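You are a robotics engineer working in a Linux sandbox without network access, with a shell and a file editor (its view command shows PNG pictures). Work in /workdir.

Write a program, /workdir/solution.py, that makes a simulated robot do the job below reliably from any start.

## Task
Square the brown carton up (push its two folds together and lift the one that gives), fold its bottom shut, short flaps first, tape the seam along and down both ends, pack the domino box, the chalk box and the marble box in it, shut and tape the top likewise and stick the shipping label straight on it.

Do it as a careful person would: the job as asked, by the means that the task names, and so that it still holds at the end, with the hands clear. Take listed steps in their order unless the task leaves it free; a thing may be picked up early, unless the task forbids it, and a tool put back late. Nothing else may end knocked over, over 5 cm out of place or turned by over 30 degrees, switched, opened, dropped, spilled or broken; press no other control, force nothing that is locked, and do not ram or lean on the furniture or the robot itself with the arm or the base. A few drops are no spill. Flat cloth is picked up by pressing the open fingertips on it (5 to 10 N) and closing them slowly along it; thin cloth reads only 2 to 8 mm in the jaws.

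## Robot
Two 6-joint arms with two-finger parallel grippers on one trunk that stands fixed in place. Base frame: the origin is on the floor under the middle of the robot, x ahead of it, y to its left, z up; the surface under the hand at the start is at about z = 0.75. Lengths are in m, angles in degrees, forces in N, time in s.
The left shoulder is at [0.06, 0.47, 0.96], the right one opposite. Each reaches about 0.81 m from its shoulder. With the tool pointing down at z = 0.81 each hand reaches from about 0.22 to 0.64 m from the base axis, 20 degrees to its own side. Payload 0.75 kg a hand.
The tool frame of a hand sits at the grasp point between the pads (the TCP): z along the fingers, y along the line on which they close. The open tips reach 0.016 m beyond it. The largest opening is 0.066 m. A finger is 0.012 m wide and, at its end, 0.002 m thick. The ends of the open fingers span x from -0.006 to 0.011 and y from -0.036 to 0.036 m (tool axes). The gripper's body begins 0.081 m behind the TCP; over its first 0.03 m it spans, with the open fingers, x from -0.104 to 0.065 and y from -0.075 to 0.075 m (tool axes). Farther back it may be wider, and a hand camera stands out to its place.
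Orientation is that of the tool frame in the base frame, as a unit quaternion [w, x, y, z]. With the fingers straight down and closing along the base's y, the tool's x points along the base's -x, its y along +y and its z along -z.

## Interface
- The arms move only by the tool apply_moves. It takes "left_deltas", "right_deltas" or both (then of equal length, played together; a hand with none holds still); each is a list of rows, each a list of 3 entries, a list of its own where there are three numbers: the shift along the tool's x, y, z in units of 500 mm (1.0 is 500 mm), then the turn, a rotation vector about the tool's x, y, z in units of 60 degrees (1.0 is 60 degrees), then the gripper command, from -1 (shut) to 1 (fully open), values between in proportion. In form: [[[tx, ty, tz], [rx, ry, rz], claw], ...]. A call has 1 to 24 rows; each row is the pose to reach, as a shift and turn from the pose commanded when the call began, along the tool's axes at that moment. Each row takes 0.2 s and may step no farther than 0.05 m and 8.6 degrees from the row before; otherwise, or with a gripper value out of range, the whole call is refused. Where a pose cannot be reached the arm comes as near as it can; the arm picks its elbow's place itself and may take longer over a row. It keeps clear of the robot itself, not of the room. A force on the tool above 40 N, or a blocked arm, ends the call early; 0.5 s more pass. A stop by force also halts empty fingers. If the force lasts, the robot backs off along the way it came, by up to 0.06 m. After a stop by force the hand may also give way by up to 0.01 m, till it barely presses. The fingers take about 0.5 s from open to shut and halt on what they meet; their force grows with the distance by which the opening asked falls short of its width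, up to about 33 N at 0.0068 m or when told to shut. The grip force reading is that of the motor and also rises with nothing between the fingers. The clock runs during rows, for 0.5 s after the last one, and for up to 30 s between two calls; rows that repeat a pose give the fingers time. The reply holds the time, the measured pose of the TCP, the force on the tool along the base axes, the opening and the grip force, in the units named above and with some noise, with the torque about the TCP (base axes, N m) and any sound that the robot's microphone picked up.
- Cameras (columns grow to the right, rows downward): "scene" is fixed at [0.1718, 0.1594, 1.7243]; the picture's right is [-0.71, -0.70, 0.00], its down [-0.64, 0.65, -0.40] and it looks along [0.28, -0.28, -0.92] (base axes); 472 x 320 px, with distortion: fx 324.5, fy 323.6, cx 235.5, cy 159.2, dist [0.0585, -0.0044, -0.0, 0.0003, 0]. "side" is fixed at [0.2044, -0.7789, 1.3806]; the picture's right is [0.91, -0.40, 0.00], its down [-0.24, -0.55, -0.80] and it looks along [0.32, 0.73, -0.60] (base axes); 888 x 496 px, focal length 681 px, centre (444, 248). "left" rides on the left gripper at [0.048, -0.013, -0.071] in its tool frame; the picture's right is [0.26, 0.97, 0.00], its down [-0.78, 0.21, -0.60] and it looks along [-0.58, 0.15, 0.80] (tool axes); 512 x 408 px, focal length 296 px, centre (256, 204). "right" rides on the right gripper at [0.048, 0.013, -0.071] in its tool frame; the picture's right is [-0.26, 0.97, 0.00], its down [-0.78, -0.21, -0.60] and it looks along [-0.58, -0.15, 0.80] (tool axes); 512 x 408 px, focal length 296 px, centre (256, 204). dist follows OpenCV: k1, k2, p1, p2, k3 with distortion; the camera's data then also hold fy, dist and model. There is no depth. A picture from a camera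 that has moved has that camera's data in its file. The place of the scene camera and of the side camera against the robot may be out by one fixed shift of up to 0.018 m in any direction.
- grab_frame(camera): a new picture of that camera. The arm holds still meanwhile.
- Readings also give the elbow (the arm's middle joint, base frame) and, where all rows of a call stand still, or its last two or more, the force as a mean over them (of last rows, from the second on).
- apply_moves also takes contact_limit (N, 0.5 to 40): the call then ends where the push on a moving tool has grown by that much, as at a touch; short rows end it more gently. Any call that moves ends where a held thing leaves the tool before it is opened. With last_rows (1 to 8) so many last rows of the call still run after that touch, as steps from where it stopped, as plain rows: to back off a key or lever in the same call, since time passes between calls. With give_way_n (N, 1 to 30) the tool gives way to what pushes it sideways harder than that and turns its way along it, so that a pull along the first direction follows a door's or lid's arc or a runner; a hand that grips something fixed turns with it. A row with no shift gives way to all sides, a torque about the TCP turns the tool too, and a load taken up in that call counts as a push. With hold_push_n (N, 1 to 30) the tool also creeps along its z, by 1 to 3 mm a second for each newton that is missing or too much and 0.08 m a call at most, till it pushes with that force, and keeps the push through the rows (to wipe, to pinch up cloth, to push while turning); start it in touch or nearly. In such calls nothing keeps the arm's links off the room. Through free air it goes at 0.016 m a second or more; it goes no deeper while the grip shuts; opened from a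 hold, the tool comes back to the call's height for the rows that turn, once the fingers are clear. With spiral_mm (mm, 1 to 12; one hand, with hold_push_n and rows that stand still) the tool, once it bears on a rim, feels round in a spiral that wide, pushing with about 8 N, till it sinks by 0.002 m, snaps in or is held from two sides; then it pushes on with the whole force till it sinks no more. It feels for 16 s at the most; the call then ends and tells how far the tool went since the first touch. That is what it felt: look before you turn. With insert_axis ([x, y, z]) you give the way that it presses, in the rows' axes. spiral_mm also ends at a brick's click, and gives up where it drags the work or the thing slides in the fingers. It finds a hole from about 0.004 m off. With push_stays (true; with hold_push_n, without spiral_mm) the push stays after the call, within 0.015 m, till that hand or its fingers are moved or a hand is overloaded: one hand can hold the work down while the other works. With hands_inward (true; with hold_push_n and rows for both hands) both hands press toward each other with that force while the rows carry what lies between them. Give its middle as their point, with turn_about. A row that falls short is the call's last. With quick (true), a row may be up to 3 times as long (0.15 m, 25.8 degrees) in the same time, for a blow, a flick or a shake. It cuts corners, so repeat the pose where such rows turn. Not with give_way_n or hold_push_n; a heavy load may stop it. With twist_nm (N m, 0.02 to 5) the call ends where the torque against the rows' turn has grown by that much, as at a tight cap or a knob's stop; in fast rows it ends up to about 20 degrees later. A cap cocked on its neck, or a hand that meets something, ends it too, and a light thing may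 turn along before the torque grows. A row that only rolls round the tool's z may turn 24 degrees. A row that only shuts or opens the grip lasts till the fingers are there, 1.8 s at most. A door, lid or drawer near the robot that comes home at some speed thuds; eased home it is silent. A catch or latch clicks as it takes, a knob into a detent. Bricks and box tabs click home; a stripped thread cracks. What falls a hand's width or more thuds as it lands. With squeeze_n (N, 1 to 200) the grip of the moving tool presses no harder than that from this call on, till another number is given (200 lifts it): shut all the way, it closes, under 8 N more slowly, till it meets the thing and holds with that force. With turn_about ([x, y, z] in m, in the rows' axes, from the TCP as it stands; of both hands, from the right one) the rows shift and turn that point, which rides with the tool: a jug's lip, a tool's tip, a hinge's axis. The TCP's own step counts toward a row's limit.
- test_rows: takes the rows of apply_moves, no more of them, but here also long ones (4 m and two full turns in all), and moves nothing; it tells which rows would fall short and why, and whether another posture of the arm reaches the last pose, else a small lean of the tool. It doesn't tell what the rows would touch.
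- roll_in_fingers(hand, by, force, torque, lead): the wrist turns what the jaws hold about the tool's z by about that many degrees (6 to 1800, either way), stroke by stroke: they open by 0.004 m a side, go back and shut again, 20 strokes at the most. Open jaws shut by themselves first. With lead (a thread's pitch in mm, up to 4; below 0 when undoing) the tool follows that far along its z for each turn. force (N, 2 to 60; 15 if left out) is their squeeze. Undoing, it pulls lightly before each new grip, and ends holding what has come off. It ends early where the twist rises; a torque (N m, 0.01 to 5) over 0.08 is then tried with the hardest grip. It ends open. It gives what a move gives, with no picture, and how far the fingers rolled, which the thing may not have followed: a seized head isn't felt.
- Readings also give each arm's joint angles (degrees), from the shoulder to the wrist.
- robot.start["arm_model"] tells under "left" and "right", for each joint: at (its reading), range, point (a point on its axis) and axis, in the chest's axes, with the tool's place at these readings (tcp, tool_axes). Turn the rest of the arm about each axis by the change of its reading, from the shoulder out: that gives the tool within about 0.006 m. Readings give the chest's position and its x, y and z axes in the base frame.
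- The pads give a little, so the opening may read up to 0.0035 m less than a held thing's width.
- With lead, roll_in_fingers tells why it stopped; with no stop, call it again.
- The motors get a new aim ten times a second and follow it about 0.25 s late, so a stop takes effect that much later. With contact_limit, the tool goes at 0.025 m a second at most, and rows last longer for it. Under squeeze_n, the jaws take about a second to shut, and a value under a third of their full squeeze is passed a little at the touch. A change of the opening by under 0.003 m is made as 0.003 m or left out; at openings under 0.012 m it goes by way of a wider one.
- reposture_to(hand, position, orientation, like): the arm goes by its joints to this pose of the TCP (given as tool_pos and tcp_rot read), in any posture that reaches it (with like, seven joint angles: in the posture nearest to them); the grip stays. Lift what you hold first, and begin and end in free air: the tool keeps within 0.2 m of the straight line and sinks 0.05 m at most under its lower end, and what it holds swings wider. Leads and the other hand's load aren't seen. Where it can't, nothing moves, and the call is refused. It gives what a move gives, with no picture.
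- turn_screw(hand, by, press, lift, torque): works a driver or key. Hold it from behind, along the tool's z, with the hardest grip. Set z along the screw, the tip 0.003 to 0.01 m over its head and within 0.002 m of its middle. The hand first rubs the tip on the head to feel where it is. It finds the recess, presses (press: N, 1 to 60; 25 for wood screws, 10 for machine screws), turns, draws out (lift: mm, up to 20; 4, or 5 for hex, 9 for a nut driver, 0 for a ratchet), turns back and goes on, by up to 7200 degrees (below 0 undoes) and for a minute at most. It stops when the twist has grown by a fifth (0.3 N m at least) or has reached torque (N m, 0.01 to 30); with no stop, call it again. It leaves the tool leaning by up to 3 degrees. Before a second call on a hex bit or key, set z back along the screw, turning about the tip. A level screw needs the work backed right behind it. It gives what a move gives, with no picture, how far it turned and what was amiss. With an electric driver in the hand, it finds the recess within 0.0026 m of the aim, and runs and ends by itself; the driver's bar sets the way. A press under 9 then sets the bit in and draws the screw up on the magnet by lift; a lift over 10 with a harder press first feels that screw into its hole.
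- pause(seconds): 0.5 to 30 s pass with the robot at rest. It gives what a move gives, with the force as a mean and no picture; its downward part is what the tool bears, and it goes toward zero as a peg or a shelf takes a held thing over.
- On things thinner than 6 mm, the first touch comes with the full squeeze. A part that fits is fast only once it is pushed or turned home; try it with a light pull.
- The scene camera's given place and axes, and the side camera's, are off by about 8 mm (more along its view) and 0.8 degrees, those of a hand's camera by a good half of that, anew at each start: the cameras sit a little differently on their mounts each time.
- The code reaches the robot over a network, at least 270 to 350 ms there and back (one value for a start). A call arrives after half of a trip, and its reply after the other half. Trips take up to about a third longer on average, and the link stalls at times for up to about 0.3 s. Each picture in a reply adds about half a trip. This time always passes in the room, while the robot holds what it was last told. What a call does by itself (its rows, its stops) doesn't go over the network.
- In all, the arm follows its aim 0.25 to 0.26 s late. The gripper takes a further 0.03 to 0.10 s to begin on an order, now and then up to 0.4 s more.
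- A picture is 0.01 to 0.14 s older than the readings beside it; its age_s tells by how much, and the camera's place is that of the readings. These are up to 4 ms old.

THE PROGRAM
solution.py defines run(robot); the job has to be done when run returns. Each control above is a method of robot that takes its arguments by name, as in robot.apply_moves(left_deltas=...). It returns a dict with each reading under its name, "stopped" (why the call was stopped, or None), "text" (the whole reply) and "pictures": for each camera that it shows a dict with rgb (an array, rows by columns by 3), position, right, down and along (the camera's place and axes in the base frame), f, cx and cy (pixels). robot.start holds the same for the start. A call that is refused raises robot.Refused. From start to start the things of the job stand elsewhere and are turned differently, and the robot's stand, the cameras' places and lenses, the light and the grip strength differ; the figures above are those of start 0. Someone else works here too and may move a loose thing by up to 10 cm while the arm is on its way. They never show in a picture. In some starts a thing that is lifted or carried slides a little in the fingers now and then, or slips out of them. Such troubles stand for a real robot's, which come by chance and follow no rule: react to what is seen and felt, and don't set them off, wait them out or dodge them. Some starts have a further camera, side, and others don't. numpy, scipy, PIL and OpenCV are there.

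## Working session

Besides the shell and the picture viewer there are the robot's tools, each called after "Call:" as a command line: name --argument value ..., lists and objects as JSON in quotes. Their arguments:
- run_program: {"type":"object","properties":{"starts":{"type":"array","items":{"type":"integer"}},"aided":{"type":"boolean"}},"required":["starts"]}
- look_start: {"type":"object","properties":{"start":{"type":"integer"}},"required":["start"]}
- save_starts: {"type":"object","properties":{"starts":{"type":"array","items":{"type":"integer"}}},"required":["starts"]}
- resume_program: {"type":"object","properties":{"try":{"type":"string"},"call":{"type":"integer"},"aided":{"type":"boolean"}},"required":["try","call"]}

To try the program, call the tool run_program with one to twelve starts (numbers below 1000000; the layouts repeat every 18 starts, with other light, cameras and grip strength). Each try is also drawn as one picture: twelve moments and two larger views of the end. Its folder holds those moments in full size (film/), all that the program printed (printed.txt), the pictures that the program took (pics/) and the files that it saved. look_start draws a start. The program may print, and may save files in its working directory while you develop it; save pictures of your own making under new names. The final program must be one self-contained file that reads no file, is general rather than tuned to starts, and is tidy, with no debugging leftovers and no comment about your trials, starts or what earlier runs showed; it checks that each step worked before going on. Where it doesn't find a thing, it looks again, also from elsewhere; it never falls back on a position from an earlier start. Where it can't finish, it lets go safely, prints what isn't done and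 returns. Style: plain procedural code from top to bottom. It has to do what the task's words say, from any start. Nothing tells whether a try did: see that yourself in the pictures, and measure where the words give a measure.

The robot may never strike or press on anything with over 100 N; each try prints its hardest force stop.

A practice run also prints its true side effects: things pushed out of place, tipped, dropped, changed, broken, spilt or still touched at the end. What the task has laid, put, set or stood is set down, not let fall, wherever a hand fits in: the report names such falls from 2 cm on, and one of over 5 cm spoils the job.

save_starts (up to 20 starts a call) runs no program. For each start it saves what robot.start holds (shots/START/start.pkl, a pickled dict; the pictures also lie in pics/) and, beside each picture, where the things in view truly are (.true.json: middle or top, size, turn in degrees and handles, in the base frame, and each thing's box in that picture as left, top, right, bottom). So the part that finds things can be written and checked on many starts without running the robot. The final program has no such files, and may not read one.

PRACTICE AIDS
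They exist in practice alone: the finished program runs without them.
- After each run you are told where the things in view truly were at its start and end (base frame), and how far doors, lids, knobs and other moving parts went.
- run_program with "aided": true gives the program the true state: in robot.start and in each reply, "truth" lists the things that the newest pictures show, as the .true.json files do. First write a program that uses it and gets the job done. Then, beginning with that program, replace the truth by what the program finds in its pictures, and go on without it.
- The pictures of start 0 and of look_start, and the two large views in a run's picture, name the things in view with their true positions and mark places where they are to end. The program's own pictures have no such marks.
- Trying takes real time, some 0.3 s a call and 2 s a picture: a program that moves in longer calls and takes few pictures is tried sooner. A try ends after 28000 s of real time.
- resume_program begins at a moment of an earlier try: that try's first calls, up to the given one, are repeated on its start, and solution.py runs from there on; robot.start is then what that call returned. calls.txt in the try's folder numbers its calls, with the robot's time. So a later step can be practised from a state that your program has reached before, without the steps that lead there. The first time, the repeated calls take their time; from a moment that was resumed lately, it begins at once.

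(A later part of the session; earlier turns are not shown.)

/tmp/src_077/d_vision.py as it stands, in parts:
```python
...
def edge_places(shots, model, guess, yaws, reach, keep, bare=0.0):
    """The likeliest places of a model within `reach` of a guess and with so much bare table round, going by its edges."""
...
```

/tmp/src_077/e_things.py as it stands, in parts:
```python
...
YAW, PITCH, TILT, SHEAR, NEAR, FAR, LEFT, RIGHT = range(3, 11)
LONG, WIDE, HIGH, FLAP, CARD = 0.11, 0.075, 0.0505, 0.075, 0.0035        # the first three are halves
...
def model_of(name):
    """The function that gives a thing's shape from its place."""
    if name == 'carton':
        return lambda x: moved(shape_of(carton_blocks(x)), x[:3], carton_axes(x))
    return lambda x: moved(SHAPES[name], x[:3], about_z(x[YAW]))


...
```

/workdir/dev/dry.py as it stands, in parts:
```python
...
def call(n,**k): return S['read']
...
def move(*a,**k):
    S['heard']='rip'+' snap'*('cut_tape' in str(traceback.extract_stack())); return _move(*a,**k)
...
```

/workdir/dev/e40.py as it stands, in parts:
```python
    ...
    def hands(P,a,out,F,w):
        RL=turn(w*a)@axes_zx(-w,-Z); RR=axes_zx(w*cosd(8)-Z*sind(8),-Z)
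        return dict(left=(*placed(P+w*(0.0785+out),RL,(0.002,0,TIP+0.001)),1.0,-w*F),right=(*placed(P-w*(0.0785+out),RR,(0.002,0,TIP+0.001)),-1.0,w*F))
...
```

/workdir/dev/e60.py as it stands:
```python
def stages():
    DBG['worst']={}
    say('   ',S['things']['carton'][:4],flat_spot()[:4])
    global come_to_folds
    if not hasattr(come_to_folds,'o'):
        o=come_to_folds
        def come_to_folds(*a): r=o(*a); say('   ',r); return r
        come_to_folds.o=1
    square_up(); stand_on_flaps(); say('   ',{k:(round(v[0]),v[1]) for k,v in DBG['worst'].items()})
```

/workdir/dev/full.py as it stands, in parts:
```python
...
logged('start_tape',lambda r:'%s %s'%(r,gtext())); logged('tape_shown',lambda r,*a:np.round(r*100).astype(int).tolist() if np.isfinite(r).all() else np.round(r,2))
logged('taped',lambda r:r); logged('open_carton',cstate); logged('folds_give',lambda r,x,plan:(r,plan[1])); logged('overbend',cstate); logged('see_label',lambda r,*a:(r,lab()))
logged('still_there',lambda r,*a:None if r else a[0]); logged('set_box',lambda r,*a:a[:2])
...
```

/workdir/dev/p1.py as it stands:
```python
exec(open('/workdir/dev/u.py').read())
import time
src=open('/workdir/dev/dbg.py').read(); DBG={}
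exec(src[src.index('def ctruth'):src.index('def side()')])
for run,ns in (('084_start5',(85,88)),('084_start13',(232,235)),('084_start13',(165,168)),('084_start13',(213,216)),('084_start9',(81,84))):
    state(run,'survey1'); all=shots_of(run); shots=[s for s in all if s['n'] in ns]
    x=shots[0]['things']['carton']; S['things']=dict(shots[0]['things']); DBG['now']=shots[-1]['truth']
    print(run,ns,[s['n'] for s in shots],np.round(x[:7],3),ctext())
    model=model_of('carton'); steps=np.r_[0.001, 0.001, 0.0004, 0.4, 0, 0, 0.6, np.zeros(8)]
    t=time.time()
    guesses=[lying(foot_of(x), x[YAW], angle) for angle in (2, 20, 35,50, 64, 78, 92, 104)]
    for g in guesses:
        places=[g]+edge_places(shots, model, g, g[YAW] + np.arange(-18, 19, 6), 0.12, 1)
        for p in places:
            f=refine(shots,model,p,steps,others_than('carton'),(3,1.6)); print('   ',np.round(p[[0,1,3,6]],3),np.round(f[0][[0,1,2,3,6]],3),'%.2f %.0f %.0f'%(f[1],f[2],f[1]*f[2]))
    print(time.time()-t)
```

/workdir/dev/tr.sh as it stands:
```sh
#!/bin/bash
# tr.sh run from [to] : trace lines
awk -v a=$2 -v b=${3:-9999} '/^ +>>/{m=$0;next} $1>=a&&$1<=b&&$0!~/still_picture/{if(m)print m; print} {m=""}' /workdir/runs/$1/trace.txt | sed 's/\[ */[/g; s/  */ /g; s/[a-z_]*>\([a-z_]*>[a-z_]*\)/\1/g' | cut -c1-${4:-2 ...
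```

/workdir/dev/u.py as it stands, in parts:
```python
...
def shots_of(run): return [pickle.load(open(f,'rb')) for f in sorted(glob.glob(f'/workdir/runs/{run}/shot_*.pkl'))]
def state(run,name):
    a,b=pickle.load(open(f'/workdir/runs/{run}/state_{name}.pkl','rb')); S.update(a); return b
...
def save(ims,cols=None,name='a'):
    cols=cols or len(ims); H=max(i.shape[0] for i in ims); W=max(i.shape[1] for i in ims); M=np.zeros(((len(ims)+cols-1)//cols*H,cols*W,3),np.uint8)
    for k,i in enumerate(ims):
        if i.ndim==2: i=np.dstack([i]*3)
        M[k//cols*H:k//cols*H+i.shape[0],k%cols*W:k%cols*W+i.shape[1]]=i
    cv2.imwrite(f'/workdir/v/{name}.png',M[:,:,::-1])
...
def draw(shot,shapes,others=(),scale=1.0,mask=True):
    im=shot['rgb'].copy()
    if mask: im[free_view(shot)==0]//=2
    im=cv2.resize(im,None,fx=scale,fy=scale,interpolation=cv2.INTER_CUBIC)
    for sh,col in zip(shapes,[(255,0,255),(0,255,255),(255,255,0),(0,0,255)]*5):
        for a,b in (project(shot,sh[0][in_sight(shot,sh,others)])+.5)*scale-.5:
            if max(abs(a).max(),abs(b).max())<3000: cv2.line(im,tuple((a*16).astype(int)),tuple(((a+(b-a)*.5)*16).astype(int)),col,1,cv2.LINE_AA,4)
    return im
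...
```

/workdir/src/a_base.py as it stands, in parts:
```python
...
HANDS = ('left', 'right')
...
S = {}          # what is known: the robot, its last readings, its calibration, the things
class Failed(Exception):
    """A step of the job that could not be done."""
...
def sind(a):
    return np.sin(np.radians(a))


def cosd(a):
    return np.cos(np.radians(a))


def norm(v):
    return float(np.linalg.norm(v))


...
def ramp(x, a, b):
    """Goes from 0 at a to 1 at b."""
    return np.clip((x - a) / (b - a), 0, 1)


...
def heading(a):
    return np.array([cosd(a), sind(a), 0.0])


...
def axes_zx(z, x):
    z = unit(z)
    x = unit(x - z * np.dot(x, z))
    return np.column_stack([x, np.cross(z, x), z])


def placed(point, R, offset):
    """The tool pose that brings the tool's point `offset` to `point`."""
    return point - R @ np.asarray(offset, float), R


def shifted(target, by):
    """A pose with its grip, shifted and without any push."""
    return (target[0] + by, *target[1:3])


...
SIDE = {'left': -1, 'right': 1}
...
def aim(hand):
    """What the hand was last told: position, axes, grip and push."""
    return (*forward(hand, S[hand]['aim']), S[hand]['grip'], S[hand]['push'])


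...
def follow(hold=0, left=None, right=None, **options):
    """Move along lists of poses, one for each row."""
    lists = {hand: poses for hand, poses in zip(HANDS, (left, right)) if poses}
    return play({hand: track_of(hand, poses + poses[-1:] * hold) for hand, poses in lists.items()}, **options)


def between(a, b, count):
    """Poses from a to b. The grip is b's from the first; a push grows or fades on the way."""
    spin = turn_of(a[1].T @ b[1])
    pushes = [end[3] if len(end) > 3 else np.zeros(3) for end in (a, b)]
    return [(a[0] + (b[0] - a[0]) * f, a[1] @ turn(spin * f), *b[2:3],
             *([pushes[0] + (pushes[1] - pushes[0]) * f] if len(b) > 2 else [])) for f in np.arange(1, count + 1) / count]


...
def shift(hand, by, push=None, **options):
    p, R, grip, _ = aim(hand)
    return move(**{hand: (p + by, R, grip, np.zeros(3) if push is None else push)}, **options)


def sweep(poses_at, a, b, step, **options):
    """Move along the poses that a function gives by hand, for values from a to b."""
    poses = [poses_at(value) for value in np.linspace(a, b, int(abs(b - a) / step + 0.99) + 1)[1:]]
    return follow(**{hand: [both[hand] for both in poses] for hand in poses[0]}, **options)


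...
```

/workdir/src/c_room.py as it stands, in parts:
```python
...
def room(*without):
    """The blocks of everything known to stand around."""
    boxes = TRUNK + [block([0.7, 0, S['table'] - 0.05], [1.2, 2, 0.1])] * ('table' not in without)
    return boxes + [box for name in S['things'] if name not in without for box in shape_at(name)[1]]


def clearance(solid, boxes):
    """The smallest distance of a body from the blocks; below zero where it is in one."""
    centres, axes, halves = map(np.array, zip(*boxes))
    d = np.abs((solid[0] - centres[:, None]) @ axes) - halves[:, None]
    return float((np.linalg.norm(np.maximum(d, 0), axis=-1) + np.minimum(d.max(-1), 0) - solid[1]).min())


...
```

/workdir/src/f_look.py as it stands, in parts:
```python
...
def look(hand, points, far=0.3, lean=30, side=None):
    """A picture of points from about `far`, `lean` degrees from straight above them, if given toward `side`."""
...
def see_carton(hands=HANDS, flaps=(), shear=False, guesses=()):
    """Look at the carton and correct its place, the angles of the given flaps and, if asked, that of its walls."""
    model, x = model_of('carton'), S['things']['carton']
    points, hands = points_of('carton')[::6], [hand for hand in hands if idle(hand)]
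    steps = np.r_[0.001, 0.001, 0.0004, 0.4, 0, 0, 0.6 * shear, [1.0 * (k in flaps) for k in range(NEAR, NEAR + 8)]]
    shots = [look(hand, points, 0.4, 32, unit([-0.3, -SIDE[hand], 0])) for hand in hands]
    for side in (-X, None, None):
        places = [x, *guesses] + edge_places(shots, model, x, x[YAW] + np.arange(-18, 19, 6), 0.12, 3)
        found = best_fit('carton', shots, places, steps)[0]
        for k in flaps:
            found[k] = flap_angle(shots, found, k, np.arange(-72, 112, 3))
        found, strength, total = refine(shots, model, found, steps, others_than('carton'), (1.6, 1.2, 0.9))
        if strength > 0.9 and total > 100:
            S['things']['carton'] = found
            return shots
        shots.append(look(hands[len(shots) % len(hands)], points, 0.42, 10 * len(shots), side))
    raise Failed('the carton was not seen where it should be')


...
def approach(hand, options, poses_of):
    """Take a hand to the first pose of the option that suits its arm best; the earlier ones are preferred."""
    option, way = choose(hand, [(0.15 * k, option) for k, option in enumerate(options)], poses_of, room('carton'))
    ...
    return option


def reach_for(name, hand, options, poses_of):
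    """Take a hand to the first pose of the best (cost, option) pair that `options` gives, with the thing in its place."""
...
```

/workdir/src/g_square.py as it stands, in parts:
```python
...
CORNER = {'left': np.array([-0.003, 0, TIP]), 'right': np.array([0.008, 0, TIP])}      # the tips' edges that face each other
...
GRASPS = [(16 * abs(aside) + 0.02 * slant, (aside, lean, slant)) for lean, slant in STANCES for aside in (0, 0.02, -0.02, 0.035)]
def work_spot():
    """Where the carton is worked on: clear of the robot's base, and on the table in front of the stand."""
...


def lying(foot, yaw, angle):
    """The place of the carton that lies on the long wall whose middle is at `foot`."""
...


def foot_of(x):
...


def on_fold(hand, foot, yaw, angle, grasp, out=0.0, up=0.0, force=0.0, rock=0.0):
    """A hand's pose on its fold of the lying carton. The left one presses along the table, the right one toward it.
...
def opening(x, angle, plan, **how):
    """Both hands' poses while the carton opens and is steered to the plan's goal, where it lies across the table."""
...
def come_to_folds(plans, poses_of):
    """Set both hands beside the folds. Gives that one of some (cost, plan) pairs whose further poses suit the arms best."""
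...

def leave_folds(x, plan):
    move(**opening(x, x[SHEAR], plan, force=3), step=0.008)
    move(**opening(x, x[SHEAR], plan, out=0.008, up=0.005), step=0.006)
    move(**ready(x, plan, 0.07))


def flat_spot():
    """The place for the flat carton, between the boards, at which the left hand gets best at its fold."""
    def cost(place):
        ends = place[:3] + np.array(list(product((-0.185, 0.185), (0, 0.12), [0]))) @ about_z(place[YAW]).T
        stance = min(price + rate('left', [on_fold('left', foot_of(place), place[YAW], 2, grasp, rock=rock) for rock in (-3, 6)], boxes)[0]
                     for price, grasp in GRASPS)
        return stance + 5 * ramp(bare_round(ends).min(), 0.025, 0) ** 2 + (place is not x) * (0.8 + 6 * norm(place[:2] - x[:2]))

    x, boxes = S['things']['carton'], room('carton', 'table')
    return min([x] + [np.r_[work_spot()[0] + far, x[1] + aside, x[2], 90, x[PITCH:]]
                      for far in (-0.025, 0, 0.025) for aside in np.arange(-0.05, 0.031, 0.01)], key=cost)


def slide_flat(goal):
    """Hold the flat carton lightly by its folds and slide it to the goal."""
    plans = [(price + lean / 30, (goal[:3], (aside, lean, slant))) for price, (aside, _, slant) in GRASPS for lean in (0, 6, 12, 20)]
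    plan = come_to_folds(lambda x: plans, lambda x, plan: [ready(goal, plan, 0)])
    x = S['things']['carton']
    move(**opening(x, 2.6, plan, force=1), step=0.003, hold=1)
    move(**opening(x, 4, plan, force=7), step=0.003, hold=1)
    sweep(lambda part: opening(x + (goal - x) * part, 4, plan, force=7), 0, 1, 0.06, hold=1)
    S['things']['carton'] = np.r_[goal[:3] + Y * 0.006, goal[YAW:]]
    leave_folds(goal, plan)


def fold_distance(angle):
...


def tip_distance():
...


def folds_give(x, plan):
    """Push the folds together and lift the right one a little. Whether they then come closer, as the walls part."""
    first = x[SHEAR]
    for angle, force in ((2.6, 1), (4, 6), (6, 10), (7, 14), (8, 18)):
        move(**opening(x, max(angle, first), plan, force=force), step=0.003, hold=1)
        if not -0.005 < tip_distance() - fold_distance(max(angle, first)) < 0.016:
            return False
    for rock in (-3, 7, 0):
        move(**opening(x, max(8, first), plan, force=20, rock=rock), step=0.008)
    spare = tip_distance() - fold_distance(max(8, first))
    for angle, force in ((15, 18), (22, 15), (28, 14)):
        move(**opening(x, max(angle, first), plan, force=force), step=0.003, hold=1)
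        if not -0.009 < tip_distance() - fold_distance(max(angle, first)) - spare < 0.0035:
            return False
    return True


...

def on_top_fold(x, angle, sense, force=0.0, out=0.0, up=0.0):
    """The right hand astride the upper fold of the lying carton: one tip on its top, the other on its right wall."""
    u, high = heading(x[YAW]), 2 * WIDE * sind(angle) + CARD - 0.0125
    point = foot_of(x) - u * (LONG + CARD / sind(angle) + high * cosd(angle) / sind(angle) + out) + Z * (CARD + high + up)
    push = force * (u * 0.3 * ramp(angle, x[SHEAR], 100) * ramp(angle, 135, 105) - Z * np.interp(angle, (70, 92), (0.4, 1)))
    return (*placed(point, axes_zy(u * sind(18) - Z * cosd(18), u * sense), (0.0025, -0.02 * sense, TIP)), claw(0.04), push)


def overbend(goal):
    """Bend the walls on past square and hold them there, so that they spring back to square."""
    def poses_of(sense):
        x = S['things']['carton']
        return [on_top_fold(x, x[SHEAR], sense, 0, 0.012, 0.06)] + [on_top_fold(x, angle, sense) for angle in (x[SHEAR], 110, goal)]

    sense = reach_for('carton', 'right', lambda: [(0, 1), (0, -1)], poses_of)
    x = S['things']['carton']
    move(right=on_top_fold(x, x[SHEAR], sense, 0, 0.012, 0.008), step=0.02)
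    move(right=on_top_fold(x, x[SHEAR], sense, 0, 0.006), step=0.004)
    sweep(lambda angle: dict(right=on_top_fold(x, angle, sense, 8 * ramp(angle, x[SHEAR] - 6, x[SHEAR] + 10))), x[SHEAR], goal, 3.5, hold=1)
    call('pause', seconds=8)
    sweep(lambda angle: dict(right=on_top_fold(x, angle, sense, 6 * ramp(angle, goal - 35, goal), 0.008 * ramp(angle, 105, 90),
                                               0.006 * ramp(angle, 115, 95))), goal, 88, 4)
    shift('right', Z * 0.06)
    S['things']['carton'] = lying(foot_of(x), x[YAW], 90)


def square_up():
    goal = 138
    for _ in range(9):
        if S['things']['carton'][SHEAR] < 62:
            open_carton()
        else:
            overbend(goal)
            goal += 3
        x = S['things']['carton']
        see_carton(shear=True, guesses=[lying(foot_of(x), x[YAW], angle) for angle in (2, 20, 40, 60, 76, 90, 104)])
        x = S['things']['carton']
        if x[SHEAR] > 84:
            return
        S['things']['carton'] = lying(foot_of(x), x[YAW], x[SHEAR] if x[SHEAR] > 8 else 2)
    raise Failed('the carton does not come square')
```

```bash
cd /workdir && sed -i 's/all=shots_of(run); shots=\[s for s in all if/every=shots_of(run); shots=[s for s in every if/' dev/p1.py && python dev/p1.py
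```

```text
084_start5 (85, 88) [85, 88] [ 0.411 -0.273  0.828 90.     0.    90.    76.   ] C[ 419 -213  795] y85.9 up[ 0  0 90] th34 
    [ 0.411 -0.33  90.     2.   ] [ 0.387 -0.299  0.763 90.268  6.035] 0.07 29 2
    [ 0.307 -0.218 84.     2.   ] [ 0.306 -0.192  0.757 85.537  3.374] 0.52 181 95
    [ 0.411 -0.325 90.    20.   ] [ 0.405 -0.308  0.796 92.818 30.287] 0.13 51 7
    [ 0.315 -0.445 96.    20.   ] [ 0.318 -0.45   0.795 97.458 28.43 ] 0.62 207 128
    [ 0.411 -0.316 90.    35.   ] [ 0.402 -0.337  0.802 87.995 34.588] 0.36 127 45
    [ 0.411 -0.212 84.    35.   ] [ 0.41  -0.211  0.798 86.187 33.386] 1.36 452 613
    [ 0.411 -0.303 90.    50.   ] [ 0.409 -0.292  0.814 85.993 39.681] 0.33 114 37
    [  0.355  -0.423 108.     50.   ] [  0.353  -0.432   0.817 112.665  48.042] 0.62 235 146
    [ 0.411 -0.288 90.    64.   ] [ 0.399 -0.293  0.834 86.102 73.118] 0.71 201 142
    [  0.355  -0.408 108.     64.   ] [  0.351  -0.42    0.823 110.199  55.71 ] 0.50 155 78
    [ 0.411 -0.27  90.    78.   ] [ 0.399 -0.267  0.845 86.23  86.452] 0.89 250 224
    [ 0.307 -0.39  78.    78.   ] [ 0.305 -0.402  0.827 81.993 85.765] 0.71 164 115
    [ 0.411 -0.252 90.    92.   ] [ 0.412 -0.273  0.845 86.313 90.253] 0.98 300 295
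    [ 0.307 -0.372 78.    92.   ] [ 0.309 -0.371  0.838 78.841 99.344] 0.78 181 142
    [  0.411  -0.237  90.    104.   ] [  0.409  -0.247   0.822  86.152 108.019] 0.30 102 30
    [  0.307  -0.357  72.    104.   ] [  0.305  -0.362   0.825  74.196 111.174] 0.76 209 158
4.482705354690552
084_start13 (232, 235) [232, 235] [ 0.39  -0.234  0.828 92.342  0.    90.    90.   ] C[ 391 -149  821] y-87.5 up[ 0  0 90] th64 
    [ 0.393 -0.309 92.342  2.   ] [ 0.395 -0.308  0.759 90.78  11.027] 0.40 125 49
    [ 0.273 -0.349 98.342  2.   ] [ 0.269 -0.346  0.753 96.308  3.359] 0.30 98 30
    [ 0.392 -0.304 92.342 20.   ] [ 0.397 -0.321  0.782 91.667 25.142] 0.18 59 11
    [ 0.512 -0.248 86.342 20.   ] [ 0.505 -0.251  0.781 85.706 18.904] 0.23 74 17
    [ 0.392 -0.295 92.342 35.   ] [ 0.395 -0.281  0.803 91.373 44.695] 0.06 20 1
    [ 0.488 -0.407 74.342 35.   ] [ 0.47  -0.416  0.811 70.47  49.208] 0.41 148 61
    [ 0.392 -0.282 92.342 50.   ] [ 0.395 -0.277  0.808 91.421 40.516] 0.06 19 1
    [ 0.512 -0.402 74.342 50.   ] [ 0.503 -0.421  0.817 83.069 46.589] 0.55 200 111
    [ 0.391 -0.267 92.342 64.   ] [ 0.394 -0.261  0.822 90.209 65.445] 0.11 31 4
    [ 0.383 -0.147 92.342 64.   ] [ 0.384 -0.145  0.824 92.777 62.684] 1.49 461 688
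    [ 0.39  -0.25  92.342 78.   ] [ 0.393 -0.252  0.822 90.878 75.786] 0.12 37 4
    [ 0.39  -0.154 92.342 78.   ] [ 0.391 -0.151  0.821 93.025 69.784] 1.45 428 620
    [ 0.389 -0.231 92.342 92.   ] [ 0.385 -0.199  0.835 93.957 93.084] 0.49 175 86
    [ 0.389 -0.159 92.342 92.   ] [ 0.39  -0.166  0.818 93.531 82.137] 1.48 477 707
    [  0.389  -0.216  92.342 104.   ] [  0.388  -0.21    0.824  93.089 115.875] 1.10 378 417
    [  0.381  -0.192  92.342 104.   ] [  0.387  -0.194   0.818  92.88  102.697] 1.24 426 528
4.564513444900513
084_start13 (165, 168) [165, 168] [ 0.39  -0.267  0.826 90.     0.    90.    76.   ] C[ 396 -270  822] y-89.5 up[ 0  0 90] th65 
    [ 0.39  -0.323 90.     2.   ] [ 0.392 -0.298  0.77  91.907  4.404] 0.53 218 116
    [ 0.27  -0.307 90.     2.   ] [ 0.266 -0.305  0.76  90.824  0.239] 0.45 171 76
    [ 0.39  -0.319 90.    20.   ] [ 0.392 -0.299  0.783 92.359 17.248] 0.46 179 82
    [ 0.286 -0.439 96.    20.   ] [ 0.275 -0.457  0.78  91.358 17.273] 0.55 175 97
    [ 0.39 -0.31 90.   35.  ] [ 0.398 -0.289  0.8   92.057 33.94 ] 0.68 254 172
    [ 0.286 -0.294 90.    35.   ] [ 0.291 -0.291  0.801 89.601 36.377] 0.66 210 138
    [ 0.39  -0.297 90.    50.   ] [ 0.391 -0.267  0.823 90.82  60.588] 0.99 321 317
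    [ 0.39  -0.289 90.    50.   ] [ 0.392 -0.272  0.825 90.705 58.088] 0.94 303 284
    [ 0.39  -0.281 90.    64.   ] [ 0.397 -0.269  0.822 91.046 66.382] 1.41 396 557
    [ 0.398 -0.265 90.    64.   ] [ 0.397 -0.263  0.825 91.048 61.879] 1.43 408 581
    [ 0.39  -0.264 90.    78.   ] [ 0.397 -0.269  0.823 91.102 66.334] 1.37 374 514
    [ 0.398 -0.28  90.    78.   ] [ 0.397 -0.268  0.822 90.857 67.676] 1.36 374 509
    [ 0.39  -0.246 90.    92.   ] [ 0.391 -0.234  0.837 89.875 87.172] 0.63 207 130
    [ 0.31  -0.302 96.    92.   ] [ 0.297 -0.305  0.818 91.583 94.34 ] 0.75 188 141
    [  0.39  -0.23  90.   104.  ] [ 0.395 -0.232  0.83  91.078 90.905] 0.59 183 107
    [  0.398  -0.31   90.    104.   ] [ 0.398 -0.306  0.818 90.673 97.578] 1.07 320 343
3.9832918643951416
084_start13 (213, 216) [213, 216] [ 0.394 -0.27   0.827 92.526  0.    90.    61.73 ] C[ 395 -267  822] y-88.5 up[ 0  0 90] th65 
    [ 0.396 -0.309 92.526  2.   ] [ 0.418 -0.303  0.754 92.246 -4.594] 0.24 101 24
    [ 0.276 -0.421 98.526  2.   ] [ 0.26  -0.417  0.763 91.918  5.401] 0.65 228 149
    [ 0.396 -0.304 92.526 20.   ] [ 0.383 -0.304  0.776 92.051 11.755] 0.19 80 15
    [ 0.284 -0.424 98.526 20.   ] [ 0.267 -0.43   0.777 93.381 19.77 ] 0.62 194 121
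    [ 0.395 -0.295 92.526 35.   ] [ 0.39  -0.289  0.799 91.627 40.658] 0.23 73 17
    [ 0.283 -0.255 98.526 35.   ] [ 0.296 -0.259  0.8   92.813 31.288] 0.41 134 55
    [ 0.395 -0.282 92.526 50.   ] [ 0.391 -0.265  0.823 92.624 65.789] 1.51 466 702
    [  0.291  -0.266 104.526  50.   ] [ 0.296 -0.265  0.824 89.788 64.295] 0.95 300 285
    [ 0.394 -0.267 92.526 64.   ] [ 0.391 -0.265  0.824 92.518 65.329] 1.53 487 747
    [ 0.394 -0.267 92.526 64.   ] [ 0.391 -0.265  0.824 92.518 65.329] 1.53 487 747
    [ 0.393 -0.25  92.526 78.   ] [ 0.396 -0.274  0.822 91.984 72.874] 1.36 456 619
    [ 0.393 -0.282 92.526 78.   ] [ 0.392 -0.268  0.824 91.86  67.876] 1.49 473 704
    [ 0.393 -0.231 92.526 92.   ] [  0.393  -0.235   0.826  91.045 103.377] 0.49 143 70
    [ 0.393 -0.295 92.526 92.   ] [ 0.393 -0.292  0.818 91.606 87.44 ] 1.35 439 591
    [  0.392  -0.216  92.526 104.   ] [  0.394  -0.237   0.825  91.626 104.991] 0.49 144 71
    [  0.392  -0.312  92.526 104.   ] [  0.394  -0.323   0.823  92.116 110.558] 1.55 541 840
4.096332550048828
084_start9 (81, 84) [81, 84] [ 0.42  -0.203  0.828 90.     0.    90.    76.   ] C[ 418 -222  827] y-89.9 up[ 0  0 90] th79 
    [ 0.42 -0.26 90.    2.  ] [ 0.423 -0.286  0.761 90.838 15.143] 0.32 106 34
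    [ 0.308 -0.14  96.     2.   ] [ 0.31  -0.132  0.755 96.102  2.   ] 0.41 141 58
    [ 0.42  -0.255 90.    20.   ] [ 0.422 -0.265  0.778 90.211 10.074] 0.36 114 41
    [ 0.532 -0.367 72.    20.   ] [ 0.528 -0.372  0.787 67.81  29.166] 0.36 126 45
    [ 0.42  -0.246 90.    35.   ] [ 0.422 -0.256  0.803 91.272 38.688] 0.37 128 47
    [  0.308  -0.278 108.     35.   ] [  0.309  -0.286   0.799 110.553  46.325] 0.48 176 84
    [ 0.42  -0.233 90.    50.   ] [ 0.421 -0.237  0.825 89.99  59.55 ] 0.75 220 165
    [ 0.3   -0.257 84.    50.   ] [ 0.306 -0.257  0.814 82.579 51.504] 0.67 194 129
    [ 0.42  -0.218 90.    64.   ] [ 0.421 -0.22   0.83  90.421 75.562] 1.49 421 625
    [ 0.516 -0.202 96.    64.   ] [ 0.518 -0.207  0.833 93.137 68.57 ] 0.76 227 172
    [ 0.42 -0.2  90.   78.  ] [ 0.421 -0.219  0.83  90.407 75.394] 1.51 420 634
    [ 0.42  -0.216 90.    78.   ] [ 0.42  -0.22   0.83  90.379 75.681] 1.50 423 635
    [ 0.42  -0.182 90.    92.   ] [ 0.417 -0.221  0.829 88.283 79.776] 1.09 328 359
    [ 0.42  -0.238 90.    92.   ] [ 0.42  -0.225  0.829 90.497 79.719] 1.49 422 627
    [  0.42   -0.167  90.    104.   ] [  0.42   -0.183   0.832  90.893 107.756] 0.41 129 53
    [  0.516  -0.255  90.    104.   ] [ 0.496 -0.241  0.827 90.966 93.697] 0.84 272 228
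4.002944469451904
```

```bash
cd /workdir && cat > dev/p2.py <<'E'
exec(open('/workdir/dev/u.py').read())
run='084_start13'; state(run,'survey1'); shots=[s for s in shots_of(run) if s['n'] in (213,216)]
m=model_of('carton')
a=np.r_[0.391,-0.265,0.824,92.5,0,90,65.3,np.zeros(8)]; b=np.r_[0.394,-0.323,0.823,92.1,0,90,110.5,np.zeros(8)]
save([s['rgb'] for s in shots]+[draw(s,[m(a),m(b)]) for s in shots],2)
for s in shots: print(s['p'],s['R'][:,2])
E
python dev/p2.py
```

```text
[ 0.2876 -0.0862  1.1671] [ 0.2778 -0.3191 -0.9061]
[ 0.3971 -0.484   1.1649] [-0.1616  0.525  -0.8356]
```

View /workdir/v/a.png

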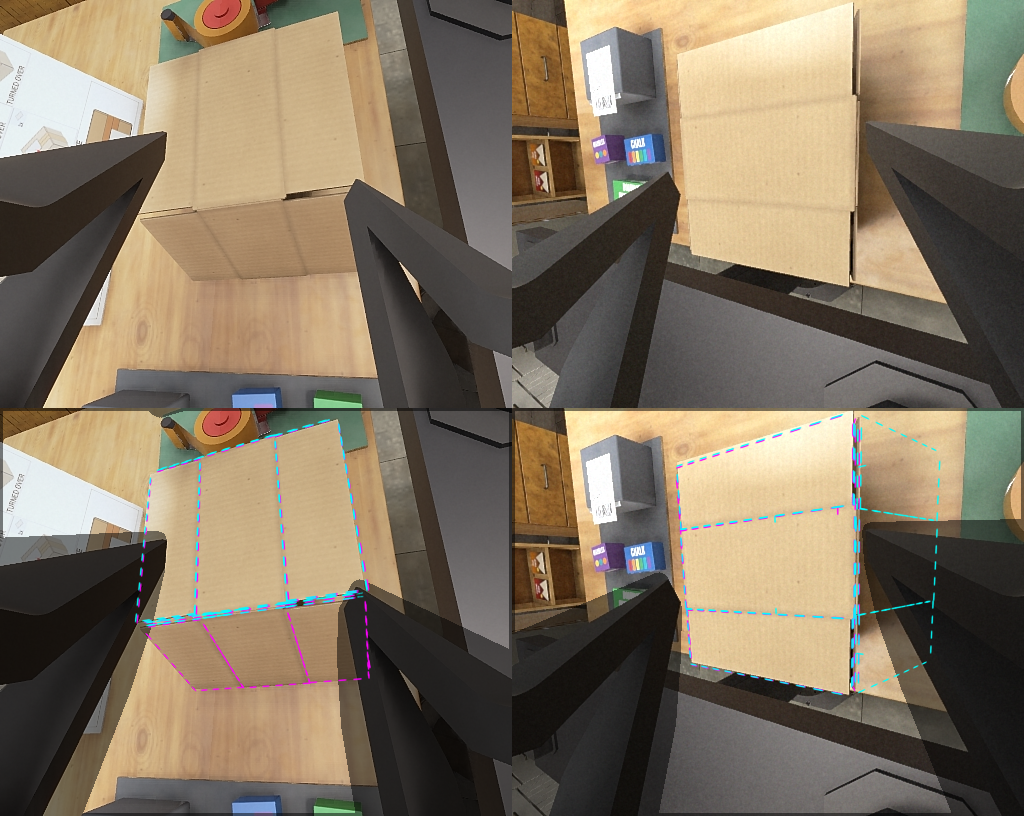

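```bash
cd /workdir && bash dev/tr.sh 084_start13 170 210 230; bash dev/tr.sh 084_start9 60 69 230; bash dev/tr.sh 084_start17 60 69 230
```

```text
170 t=307 g>square_upg>open_cartoncome_to_folds>travel R [398 -430 968] e[-1 1 1] F[-6 -2 -2] g30.1 | C[396 -270 822] y-89.5 up[0 0 90] th65 
175 t=317 g>square_upg>open_cartoncome_to_folds>gstill_there>see_cartonlook>travel L [396 -89 1068] e[0 -1 -6] F[2 -4 -3] g65.8 | C[396 -270 822] y-89.5 up[0 0 90] th65 
176 t=318 g>square_upg>open_cartoncome_to_folds>gstill_there>see_cartonlook>travel L [396 -88 1080] e[-1 0 6] F[3 -5 -2] g65.8 | C[396 -270 822] y-89.5 up[0 0 90] th65 
179 t=324 g>square_upg>open_cartoncome_to_folds>gstill_there>see_cartonlook>travel R [386 -431 1085] e[1 0 -1] F[6 -1 4] g66.1 | C[396 -270 822] y-89.5 up[0 0 90] th65 
182 t=333 g>square_upg>open_cartoncome_to_folds>travel L [392 -100 843] e[-1 1 4] F[-1 2 2] g0.0 | C[396 -270 822] y-89.4 up[0 0 90] th65 
183 t=334 g>square_upg>open_cartoncome_to_folds>travel L [391 -100 836] e[-1 1 -3] F[0 0 2] g0.0 | C[396 -270 822] y-89.4 up[0 0 90] th65 
184 t=338 g>square_upg>open_cartoncome_to_folds>travel R [399 -431 967] e[0 0 0] F[-6 -2 -2] g30.1 | C[396 -270 822] y-89.5 up[0 0 90] th65 
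189 t=348 g>square_upg>open_cartoncome_to_folds>gstill_there>see_cartonlook>travel L [397 -91 1065] e[1 -2 -17] F[3 -4 -1] g65.8 | C[396 -270 822] y-89.5 up[0 0 90] th65 
190 t=349 g>square_upg>open_cartoncome_to_folds>gstill_there>see_cartonlook>travel L [396 -87 1087] e[-1 1 5] F[2 -2 -2] g65.8 | C[396 -270 822] y-89.5 up[0 0 90] th65 
193 t=355 g>square_upg>open_cartoncome_to_folds>gstill_there>see_cartonlook>travel R [388 -431 1092] e[2 -1 -1] F[5 0 3] g66.1 | C[396 -270 822] y-89.5 up[0 0 90] th65 
196 t=364 g>square_upg>open_cartoncome_to_folds>travel L [392 -99 843] e[0 2 3] F[-3 5 0] g0.0 | C[396 -270 822] y-89.4 up[0 0 90] th65 
197 t=366 g>square_upg>open_cartoncome_to_folds>travel L [391 -100 837] e[-1 1 -2] F[-1 1 2] g0.0 | C[396 -270 822] y-89.4 up[0 0 90] th65 
198 t=369 g>square_upg>open_cartoncome_to_folds>travel R [399 -430 968] e[0 1 0] F[-6 -3 -2] g30.1 | C[396 -270 822] y-89.5 up[0 0 90] th65 
203 t=375 g>square_upg>open_carton>come_to_folds L [384 -106 779] e[0 1 -2] F[-1 2 2] g0.0 R [403 -436 910] e[1 1 1] F[2 2 3] g30.1 | C[396 -270 822] y-89.5 up[0 0 90] th65 
204 t=377 g>square_upg>open_carton>come_to_folds L [384 -108 770] e[0 -1 0] F[-4 9 3] g0.0 R [403 -437 898] e[1 0 1] F[2 1 3] g30.1 | C[396 -270 822] y-89.5 up[0 0 90] th65 
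205 t=380 g>square_upg>open_cartong>folds_give L [384 -109 769] e[0 -2 0] F[-4 7 2] g0.0 R [401 -416 900] e[1 2 1] F[-6 -4 0] g30.1 | C[396 -267 822] y-89.2 up[0 0 90] th65 
206 t=381 g>square_upg>open_cartong>folds_give L [383 -110 770] e[-1 -3 0] F[7 -8 0] g0.0 R [402 -415 900] e[1 3 0] F[4 -1 8] g29.7 | C[395 -266 822] y-88.7 up[0 0 90] th66 
207 t=382 g>square_upg>open_cartong>folds_give L [381 -113 777] e[-3 -5 8] F[3 -2 -3] g0.0 R [402 -414 900] e[1 4 1] F[3 -3 7] g30.1 | C[395 -265 822] y-88.4 up[0 0 90] th66 
208 t=383 g>square_upg>open_carton>leave_folds L [383 -109 771] e[-1 -2 2] F[-2 2 3] g0.0 R [401 -414 900] e[1 4 0] F[4 2 0] g30.1 | C[395 -265 822] y-88.4 up[0 0 90] th66 
209 t=384 g>square_upg>open_carton>leave_folds L [385 -100 777] e[1 0 3] F[6 -10 -3] g0.0 R [402 -426 904] e[1 0 0] F[7 3 -1] g30.1 | C[395 -267 822] y-88.4 up[0 0 90] th65 
210 t=386 g>square_upg>open_carton>leave_folds L [385 -107 843] e[1 1 4] F[0 1 -3] g0.0 R [401 -436 966] e[-1 1 -1] F[0 0 -5] g30.1 | C[395 -267 822] y-88.4 up[0 0 90] th65 
60 t=110 g>square_upg>open_carton>come_to_folds L [353 42 769] e[-1 2 0] F[-2 4 17] g0.0 R [349 -362 772] e[2 0 2] F[2 -1 3] g30.0 | C[372 -157 756] y89.5 up[0 0 90] th2 
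61 t=113 g>square_upg>open_cartong>folds_give L [354 41 769] e[0 2 0] F[-3 6 9] g0.0 R [348 -343 775] e[1 1 1] F[-4 -6 1] g30.0 | C[374 -150 756] y88.7 up[0 0 90] th2 
62 t=114 g>square_upg>open_cartong>folds_give L [357 40 769] e[3 1 0] F[-4 10 3] g0.0 R [348 -343 777] e[1 0 -1] F[4 -2 -4] g30.0 | C[375 -151 757] y88.3 up[0 0 90] th2 
63 t=116 g>square_upg>open_cartong>folds_give L [357 39 769] e[3 0 0] F[-2 14 2] g0.0 R [348 -343 782] e[1 0 -1] F[3 -11 -4] g30.0 | C[375 -151 759] y88.4 up[-1 0 89] th2 
64 t=117 g>square_upg>open_cartong>folds_give L [358 39 769] e[4 0 0] F[4 13 -1] g0.0 R [348 -344 784] e[1 -1 -2] F[2 -14 -5] g30.0 | C[375 -151 760] y88.3 up[-1 0 89] th2 
65 t=118 g>square_upg>open_cartong>folds_give L [358 39 769] e[4 0 0] F[4 16 -3] g0.0 R [348 -343 786] e[1 -1 -2] F[2 -20 -5] g30.0 | C[375 -151 762] y88.3 up[-2 0 88] th2 
66 t=120 g>square_upg>open_cartong>folds_give L [362 39 769] e[8 1 0] F[-4 29 3] g0.0 R [348 -342 787] e[1 0 -1] F[-2 -21 -4] g30.0 | C[377 -150 762] y87.7 up[-2 0 88] th2 
67 t=122 g>square_upg>open_cartong>folds_give L [362 41 769] e[8 0 1] F[8 14 -1] g0.0 R [348 -343 788] e[1 0 0] F[0 -20 -3] g30.0 | C[377 -151 763] y87.7 up[0 0 90] th7 
68 t=124 g>square_upg>open_cartong>folds_give L [362 39 769] e[8 0 0] F[-5 28 4] g0.0 R [349 -343 788] e[2 0 0] F[2 -19 -4] g30.0 | C[378 -150 763] y87.7 up[0 0 90] th7 
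69 t=126 g>square_upg>open_cartong>folds_give L [362 40 769] e[8 1 0] F[8 12 -1] g0.0 R [351 -339 806] e[4 -1 -1] F[-1 -22 -2] g30.0 | C[379 -149 771] y88.2 up[0 0 90] th14 
60 t=108 g>square_upg>open_carton>come_to_folds L [352 -46 766] e[-1 3 0] F[-5 11 10] g0.0 R [350 -451 770] e[3 0 1] F[2 0 4] g30.0 | C[376 -247 756] y89.9 up[0 0 90] th2 
61 t=111 g>square_upg>open_cartong>folds_give L [353 -46 766] e[1 3 0] F[-2 7 9] g0.0 R [351 -431 773] e[3 0 1] F[2 -4 1] g30.0 | C[379 -238 756] y89.9 up[0 0 90] th2 
62 t=112 g>square_upg>open_cartong>folds_give L [353 -47 766] e[1 1 0] F[-2 12 7] g0.0 R [350 -432 775] e[2 -1 0] F[5 -7 -5] g30.0 | C[379 -239 758] y89.4 up[0 0 90] th2 
63 t=114 g>square_upg>open_cartong>folds_give L [354 -48 766] e[1 1 0] F[-7 25 9] g0.0 R [350 -432 781] e[1 -1 0] F[4 -13 -6] g30.0 | C[379 -240 760] y89.4 up[-1 0 89] th2 
64 t=115 g>square_upg>open_cartong>folds_give L [354 -48 766] e[2 0 0] F[0 15 6] g0.0 R [349 -432 783] e[1 -1 0] F[1 -16 -5] g30.0 | C[379 -240 761] y89.0 up[-2 0 88] th2 
65 t=116 g>square_upg>open_cartong>folds_give L [355 -49 766] e[2 0 0] F[4 14 -2] g0.0 R [348 -432 785] e[0 -2 -1] F[-1 -20 -5] g30.0 | C[379 -240 762] y88.9 up[-2 0 88] th2 
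66 t=117 g>square_upg>open_cartong>folds_give L [357 -49 766] e[5 0 0] F[-8 33 4] g0.0 R [349 -432 786] e[1 -2 0] F[3 -20 -4] g30.0 | C[381 -240 763] y88.8 up[-2 0 88] th2 
67 t=119 g>square_upg>open_cartong>folds_give L [358 -47 767] e[5 0 2] F[5 11 1] g0.0 R [350 -432 787] e[2 -2 1] F[3 -20 -4] g30.0 | C[381 -241 764] y88.8 up[0 0 90] th8 
68 t=121 g>square_upg>open_cartong>folds_give L [360 -48 766] e[7 0 0] F[-7 30 2] g0.0 R [350 -432 787] e[2 -1 1] F[4 -19 -2] g30.0 | C[382 -240 763] y88.3 up[0 0 90] th7 
69 t=124 g>square_upg>open_cartong>folds_give L [359 -48 766] e[7 1 0] F[3 14 -1] g0.0 R [351 -428 804] e[3 -2 1] F[-2 -20 -3] g30.0 | C[383 -238 772] y88.8 up[0 0 90] th14 
```

```bash
cd /workdir && cp -r src dev/src_084 && python - <<'E'
import re
p='src/g_square.py'; s=open(p).read()
a=s.index('def leave_folds'); b=s.index('def flat_spot')
s=s[:a]+'''def leave_folds(yaw):
    """Ease the push of both hands and take them outward and up, from wherever they stand."""
    for far, up, step in ((0.003, 0.001, 0.001), (0.01, 0.005, 0.005), (0.008, 0.06, 0.03)):
        move(**{hand: shifted(aim(hand), Z * up - SIDE[hand] * heading(yaw) * far) for hand in HANDS}, step=step)


'''+s[b:]
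s=s.replace('''def flat_spot():
    """The place for the flat carton, between the boards, at which the left hand gets best at its fold."""''','''def flat_spot(bother):
    """The place for the flat carton at which the left hand gets best at its fold, if it is worth the bother of sliding."""''')
s=s.replace("(place is not x) * (0.8 + 6 * norm(place[:2] - x[:2]))","(place is not x) * (bother + 6 * norm(place[:2] - x[:2]))")
s=s.replace("    leave_folds(goal, plan)\n","    leave_folds(90)\n")
a=s.index('def folds_give'); 
s=s[:a]+'''def folds_give(x, plan, most):
    """Push the folds together, tip the left fingers over and lift the right fold. Whether the walls then part."""
    def spare(angle, force, rock, step):
        moved = move(**opening(x, angle, plan, force=force, rock=rock), step=step, hold=1)
        return tip_distance() - fold_distance(angle) if moved else np.nan

    if not all(-0.005 < spare(angle, force, 0, 0.003) < 0.016 for angle, force in ((2.6, 1), (4, 6), (6, 10), (7, 14), (8, 17))):
        return False
    first = spare(8, most, most - 13, 0.004) - 0.0015
    return all(-0.009 < spare(angle, force, rock, 0.003) - first < 0.0035 for angle, force, rock in ((15, 16, 4), (22, 14, 2), (28, 14, 0)))


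def at_wall(foot, yaw, angle, aside, out=0.002):
    """The left hand as a stop that keeps the lying carton from sliding, so high that the left wall can lean over it."""
    u, lean = heading(yaw), max(35, angle - 58)
    point = foot + u * (LONG + CARD / sind(angle) + out) - np.cross(u, Z) * aside + (Z * sind(angle) - u * cosd(angle)) * 0.045
    return (*placed(point + Z * 0.002, axes_zx(-Z * cosd(lean) - u * sind(lean), u), CORNER['left']), -1.0)


def leave_wall(yaw):
    back = shifted(aim('left'), -aim('left')[1][:, 2] * 0.06)
    follow(left=between(aim('left'), back, 4) + between(back, shifted(back, heading(yaw) * 0.04 + Z * 0.13), 4))


def open_carton(tries):
    """Push the folds together, lift the right one and take it on past square."""
    def plans(x):
        for far, aside in product((0, -0.03), (0, 0.025, -0.025, 0.05, -0.05)):
            goal = np.array([work_spot()[0] + 0.025 + far, (x[1] + work_spot()[1]) / 2 + aside, S['table']])
            bent = model_of('carton')(lying(goal, 90, 135))[0].mean(1)
            crowded = 6 * ramp(clearance((bent, 0), room('carton', 'table')), 0.03, -0.01) ** 2 + 8 * np.hypot(far, aside)
            yield from ((crowded + price, (goal, grasp)) for price, grasp in GRASPS)

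    def poses_of(x, plan):
        return [opening(x, x[SHEAR], plan, rock=6), *(opening(x, angle, plan) for angle in (30, 45, 60, 72, 84)),
                dict(left=at_wall(plan[0], 90, 108, plan[1][0]), right=opening(x, 122, plan)['right'])]

    def bent(angle, force=7.5, **how):
        return dict(right=on_fold('right', plan[0], 90, angle, plan[1], force=force, **how))

    spot = flat_spot(-0.8 if tries == 1 else 0.8)
    if spot is not S['things']['carton'] and spot[SHEAR] < 10:
        slide_flat(spot)
    plan = come_to_folds(plans, poses_of)
    x = S['things']['carton']
    if x[SHEAR] > 10:
        move(**opening(x, x[SHEAR], plan, force=3), step=0.003, hold=1)
    elif not folds_give(x, plan, min(20 + tries, 23)):
        return leave_folds(x[YAW])
    if not sweep(lambda angle: opening(x, angle, plan, force=14 - 8 * ramp(angle, 35, 80)), max(28, x[SHEAR]), 84, 3, hold=1):
        return leave_folds(x[YAW])
    S['things']['carton'] = lying(plan[0], 90, 72)
    shift('left', Y * 0.006 + Z * 0.008, step=0.004)
    move(left=at_wall(plan[0], 90, 84, plan[1][0]), step=0.008, hold=1)
    sweep(lambda angle: dict(bent(angle), left=at_wall(plan[0], 90, angle, plan[1][0])), 84, 108, 3, hold=1)
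    leave_wall(90)
    sweep(bent, 108, 122, 3, hold=1)
    call('pause', seconds=4)
    sweep(lambda a: bent(a, 6 * ramp(a, 75, 122), up=0.012 * ramp(a, 110, 80), out=0.012 * ramp(a, 95, 65)), 122, 60, 5)
    shift('right', Z * 0.07)


'''+s[s.index('def on_top_fold'):]
a=s.index('def overbend')
s=s[:a]+'''def overbend(goal):
    """Bend the walls on past square and hold them there, so that they spring back to square."""
    def poses_of(sense):
        x = S['things']['carton']
        return [on_top_fold(x, x[SHEAR], sense, 0, 0.012, 0.06)] + [on_top_fold(x, angle, sense) for angle in (x[SHEAR], 110, goal)]

    def stop(angle, aside, out=0.004):
        return at_wall(foot_of(x), x[YAW], angle, aside, out)

    def bent(angle):
        return on_top_fold(x, angle, sense, 8 * ramp(angle, x[SHEAR] - 6, x[SHEAR] + 10))

    sense = reach_for('carton', 'right', lambda: [(0, 1), (0, -1)], poses_of)
    x = S['things']['carton']
    aside, last = approach('left', [(aside, last) for last in (106, 96) for aside in (0, 0.025, -0.025)], lambda how: [
        shifted(stop(x[SHEAR], how[0], 0.02), Z * 0.05), stop(x[SHEAR], how[0]), stop(how[1], how[0])])
    move(left=stop(x[SHEAR], aside, 0.012), right=on_top_fold(x, x[SHEAR], sense, 0, 0.012, 0.008), step=0.02)
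    move(left=stop(x[SHEAR], aside), right=on_top_fold(x, x[SHEAR], sense, 0, 0.006), step=0.004)
    bending = sweep(lambda angle: dict(left=stop(angle, aside), right=bent(angle)), x[SHEAR], last, 3.5, hold=1)
    leave_wall(x[YAW])
    if bending and sweep(lambda angle: dict(right=bent(angle)), last, goal, 3.5, hold=1):
        call('pause', seconds=8)
        sweep(lambda angle: dict(right=on_top_fold(x, angle, sense, 6 * ramp(angle, goal - 35, goal), 0.008 * ramp(angle, 105, 90),
                                                   0.006 * ramp(angle, 115, 95))), goal, 88, 4)
        S['things']['carton'] = lying(foot_of(x), x[YAW], 90)
    shift('right', Z * 0.06)


def square_up():
    goal = 138
    for tries in range(9):
        if S['things']['carton'][SHEAR] < 55:
            open_carton(tries)
        else:
            overbend(goal)
            goal += 3
        x = S['things']['carton']
        see_carton(shear=True, guesses=[lying(foot_of(x), x[YAW], angle) for angle in (2, 20, 38, 56, 74, 92)])
        x = S['things']['carton']
        if x[SHEAR] > 84:
            return
        S['things']['carton'] = lying(foot_of(x), x[YAW], x[SHEAR] if x[SHEAR] > 8 else 2)
    raise Failed('the carton does not come square')
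'''
open(p,'w').write(s)

p='src/f_look.py'; s=open(p).read()
s=s.replace('''    for side in (-X, None, None):
        places = [x, *guesses] + edge_places(shots, model, x, x[YAW] + np.arange(-18, 19, 6), 0.12, 3)
''','''    if x[TILT] > 45:
        shots.append(look(hands[-1], points, 0.36, 60, -X))
    for side in (-X, None, None):
        places = [x, *guesses] + [place for guess in (x, *guesses) for place in edge_places(
            shots, model, guess, guess[YAW] + np.arange(-18, 19, 6), 0.12, 3 if guess is x else 1)]
''')
open(p,'w').write(s)
E
sed -i "s/logged('folds_give',lambda r,x,plan:(r,plan\[1\]))/logged('folds_give',lambda r,x,plan,most:(r,plan[1],most))/" dev/full.py; cat dev/e60.py | tail -8; cat dev/e63.py | tail -8; cat dev/all.txt; cat dev/dry.py | head -60
```

```text
    DBG['worst']={}
    say('   ',S['things']['carton'][:4],flat_spot()[:4])
    global come_to_folds
    if not hasattr(come_to_folds,'o'):
        o=come_to_folds
        def come_to_folds(*a): r=o(*a); say('   ',r); return r
        come_to_folds.o=1
    square_up(); stand_on_flaps(); say('   ',{k:(round(v[0]),v[1]) for k,v in DBG['worst'].items()})
        globals()[step.__name__]()
    for h in HANDS: park(h)
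    print('DONE')
logged('slide_flat',lambda r,g:'%s %s'%(np.round(g[:4],3),cstate()))
logged('see_carton',cstate); logged('come_to_folds',lambda r,*a:'%s %s'%(r,cstate()))
def stages(): open_carton(); print(cstate())
def run(robot):
    resume(robot,'077_start%d'%START,'survey1'); DBG['quiet']=True; guarded(stages)
009_start0:survey 009_start1:survey 060_start2:survey 060_start3:survey 060_start4:survey 060_start5:survey 060_start6:survey 009_start7:survey 060_start8:survey
# dry.py eN.py run:mark [run:mark ...] [-v] : runs stages() of an experiment on a kinematic mock
import sys,os,traceback,builtins
exec(open('/workdir/dev/u.py').read())
os.makedirs('/tmp/dry',exist_ok=True); os.chdir('/tmp/dry')
exec(open('/workdir/dev/dbg.py').read()); exec(open('/workdir/dev/'+sys.argv[1]).read())
V='-v' in sys.argv; say=builtins.print
def where(): return '>'.join('%s:%d'%(x.name,x.lineno) for x in traceback.extract_stack()[:-2] if x.filename=='<string>' and x.name not in('<module>','follow','move','sweep','shift','swing_joints','stages','travel','move_exactly'))
def play(tracks,**o):
    worst={}; q5=99; lim=99; parts={n:shape_at(n)[1] for n in S['things'] if n!='carton' and n not in IGNORE}; parts['trunk']=TRUNK
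    for k in range(max(map(len,tracks.values()))):
        for h,tr in tracks.items(): S[h]['aim'],S[h]['grip'],S[h]['push']=tr[min(k,len(tr)-1)]
        B={h:body(h,S[h]['aim'],S[h]['grip']) for h in HANDS}
        for h in tracks:
            q=S[h]['aim']; q5=min(q5,abs(q[4])); lim=min(lim,(q-LIMITS[:,0]).min(),(LIMITS[:,1]-q).min(),q[2]-20)
            for n,b in parts.items(): worst[h[0]+':'+n]=min(worst.get(h[0]+':'+n,9),clearance(B[h],b))
        worst['arms']=min(worst.get('arms',9),apart(*B.values()))
    DBG['t']=DBG.get('t',0)+max(map(len,tracks.values()))*.2+1
    bad=' '.join('%s=%.0f'%(k,v*1000) for k,v in worst.items() if v<0.012)+(' q5=%.0f'%q5 if q5<17 and 'travel' not in str(traceback.extract_stack()) else '')+(' lim=%.0f'%lim if lim<6 else '')
    flip=len(tracks)==1 and 'swing_joints' in str(traceback.extract_stack()) and q5<17
    if flip and not V and bad.strip().startswith('q5'): return True
    if 'worst' in DBG:
        for k,v in [(k,v*1000) for k,v in worst.items()]+[('q5',99 if flip else q5),('lim',lim)]:
            if v<DBG['worst'].get(k,(25,))[0]: DBG['worst'][k]=(v,where().split('>')[-1])
    elif bad.strip() or V: say('   ',where(),bad,[np.round(S[h]['aim']).astype(int).tolist() for h in tracks])
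    return True
IGNORE=set()
def call(n,**k): return S['read']
_move=move
def move(*a,**k):
    S['heard']='rip'+' snap'*('cut_tape' in str(traceback.extract_stack())); return _move(*a,**k)
def joints(h): return S[h]['aim']
def gap(h): return (S[h]['grip']+1)*.033
def sync(h): pass
def reposture(h,q,c): S[h]["aim"]=q
def picture(h): return None
def see_carton_again(shots): pass
def see_carton(hands=HANDS,*a,**k):
    for hand in hands: look(hand,points_of('carton')[::6],0.4,32,unit([-0.3,-SIDE[hand],0]))
def locate(name,shots): return True
rep=side=scene=mark=lambda *a,**k:None
if os.path.exists('/workdir/dev/mocks.py'): exec(open('/workdir/dev/mocks.py').read())
for arg in sys.argv[2:]:
    if arg[0]=='-': continue
    r,m=arg.split(':'); S.clear(); state(r,m); patch_view(); DBG['t']=0; t0=time.process_time(); say(r)
    try: stages(); say('    ok, robot time %.0f cpu %.0f'%(DBG['t'],time.process_time()-t0))
    except Failed as e: say('    FAILED',[(x.name,x.lineno) for x in traceback.extract_tb(e.__traceback__)][2:],e)
```

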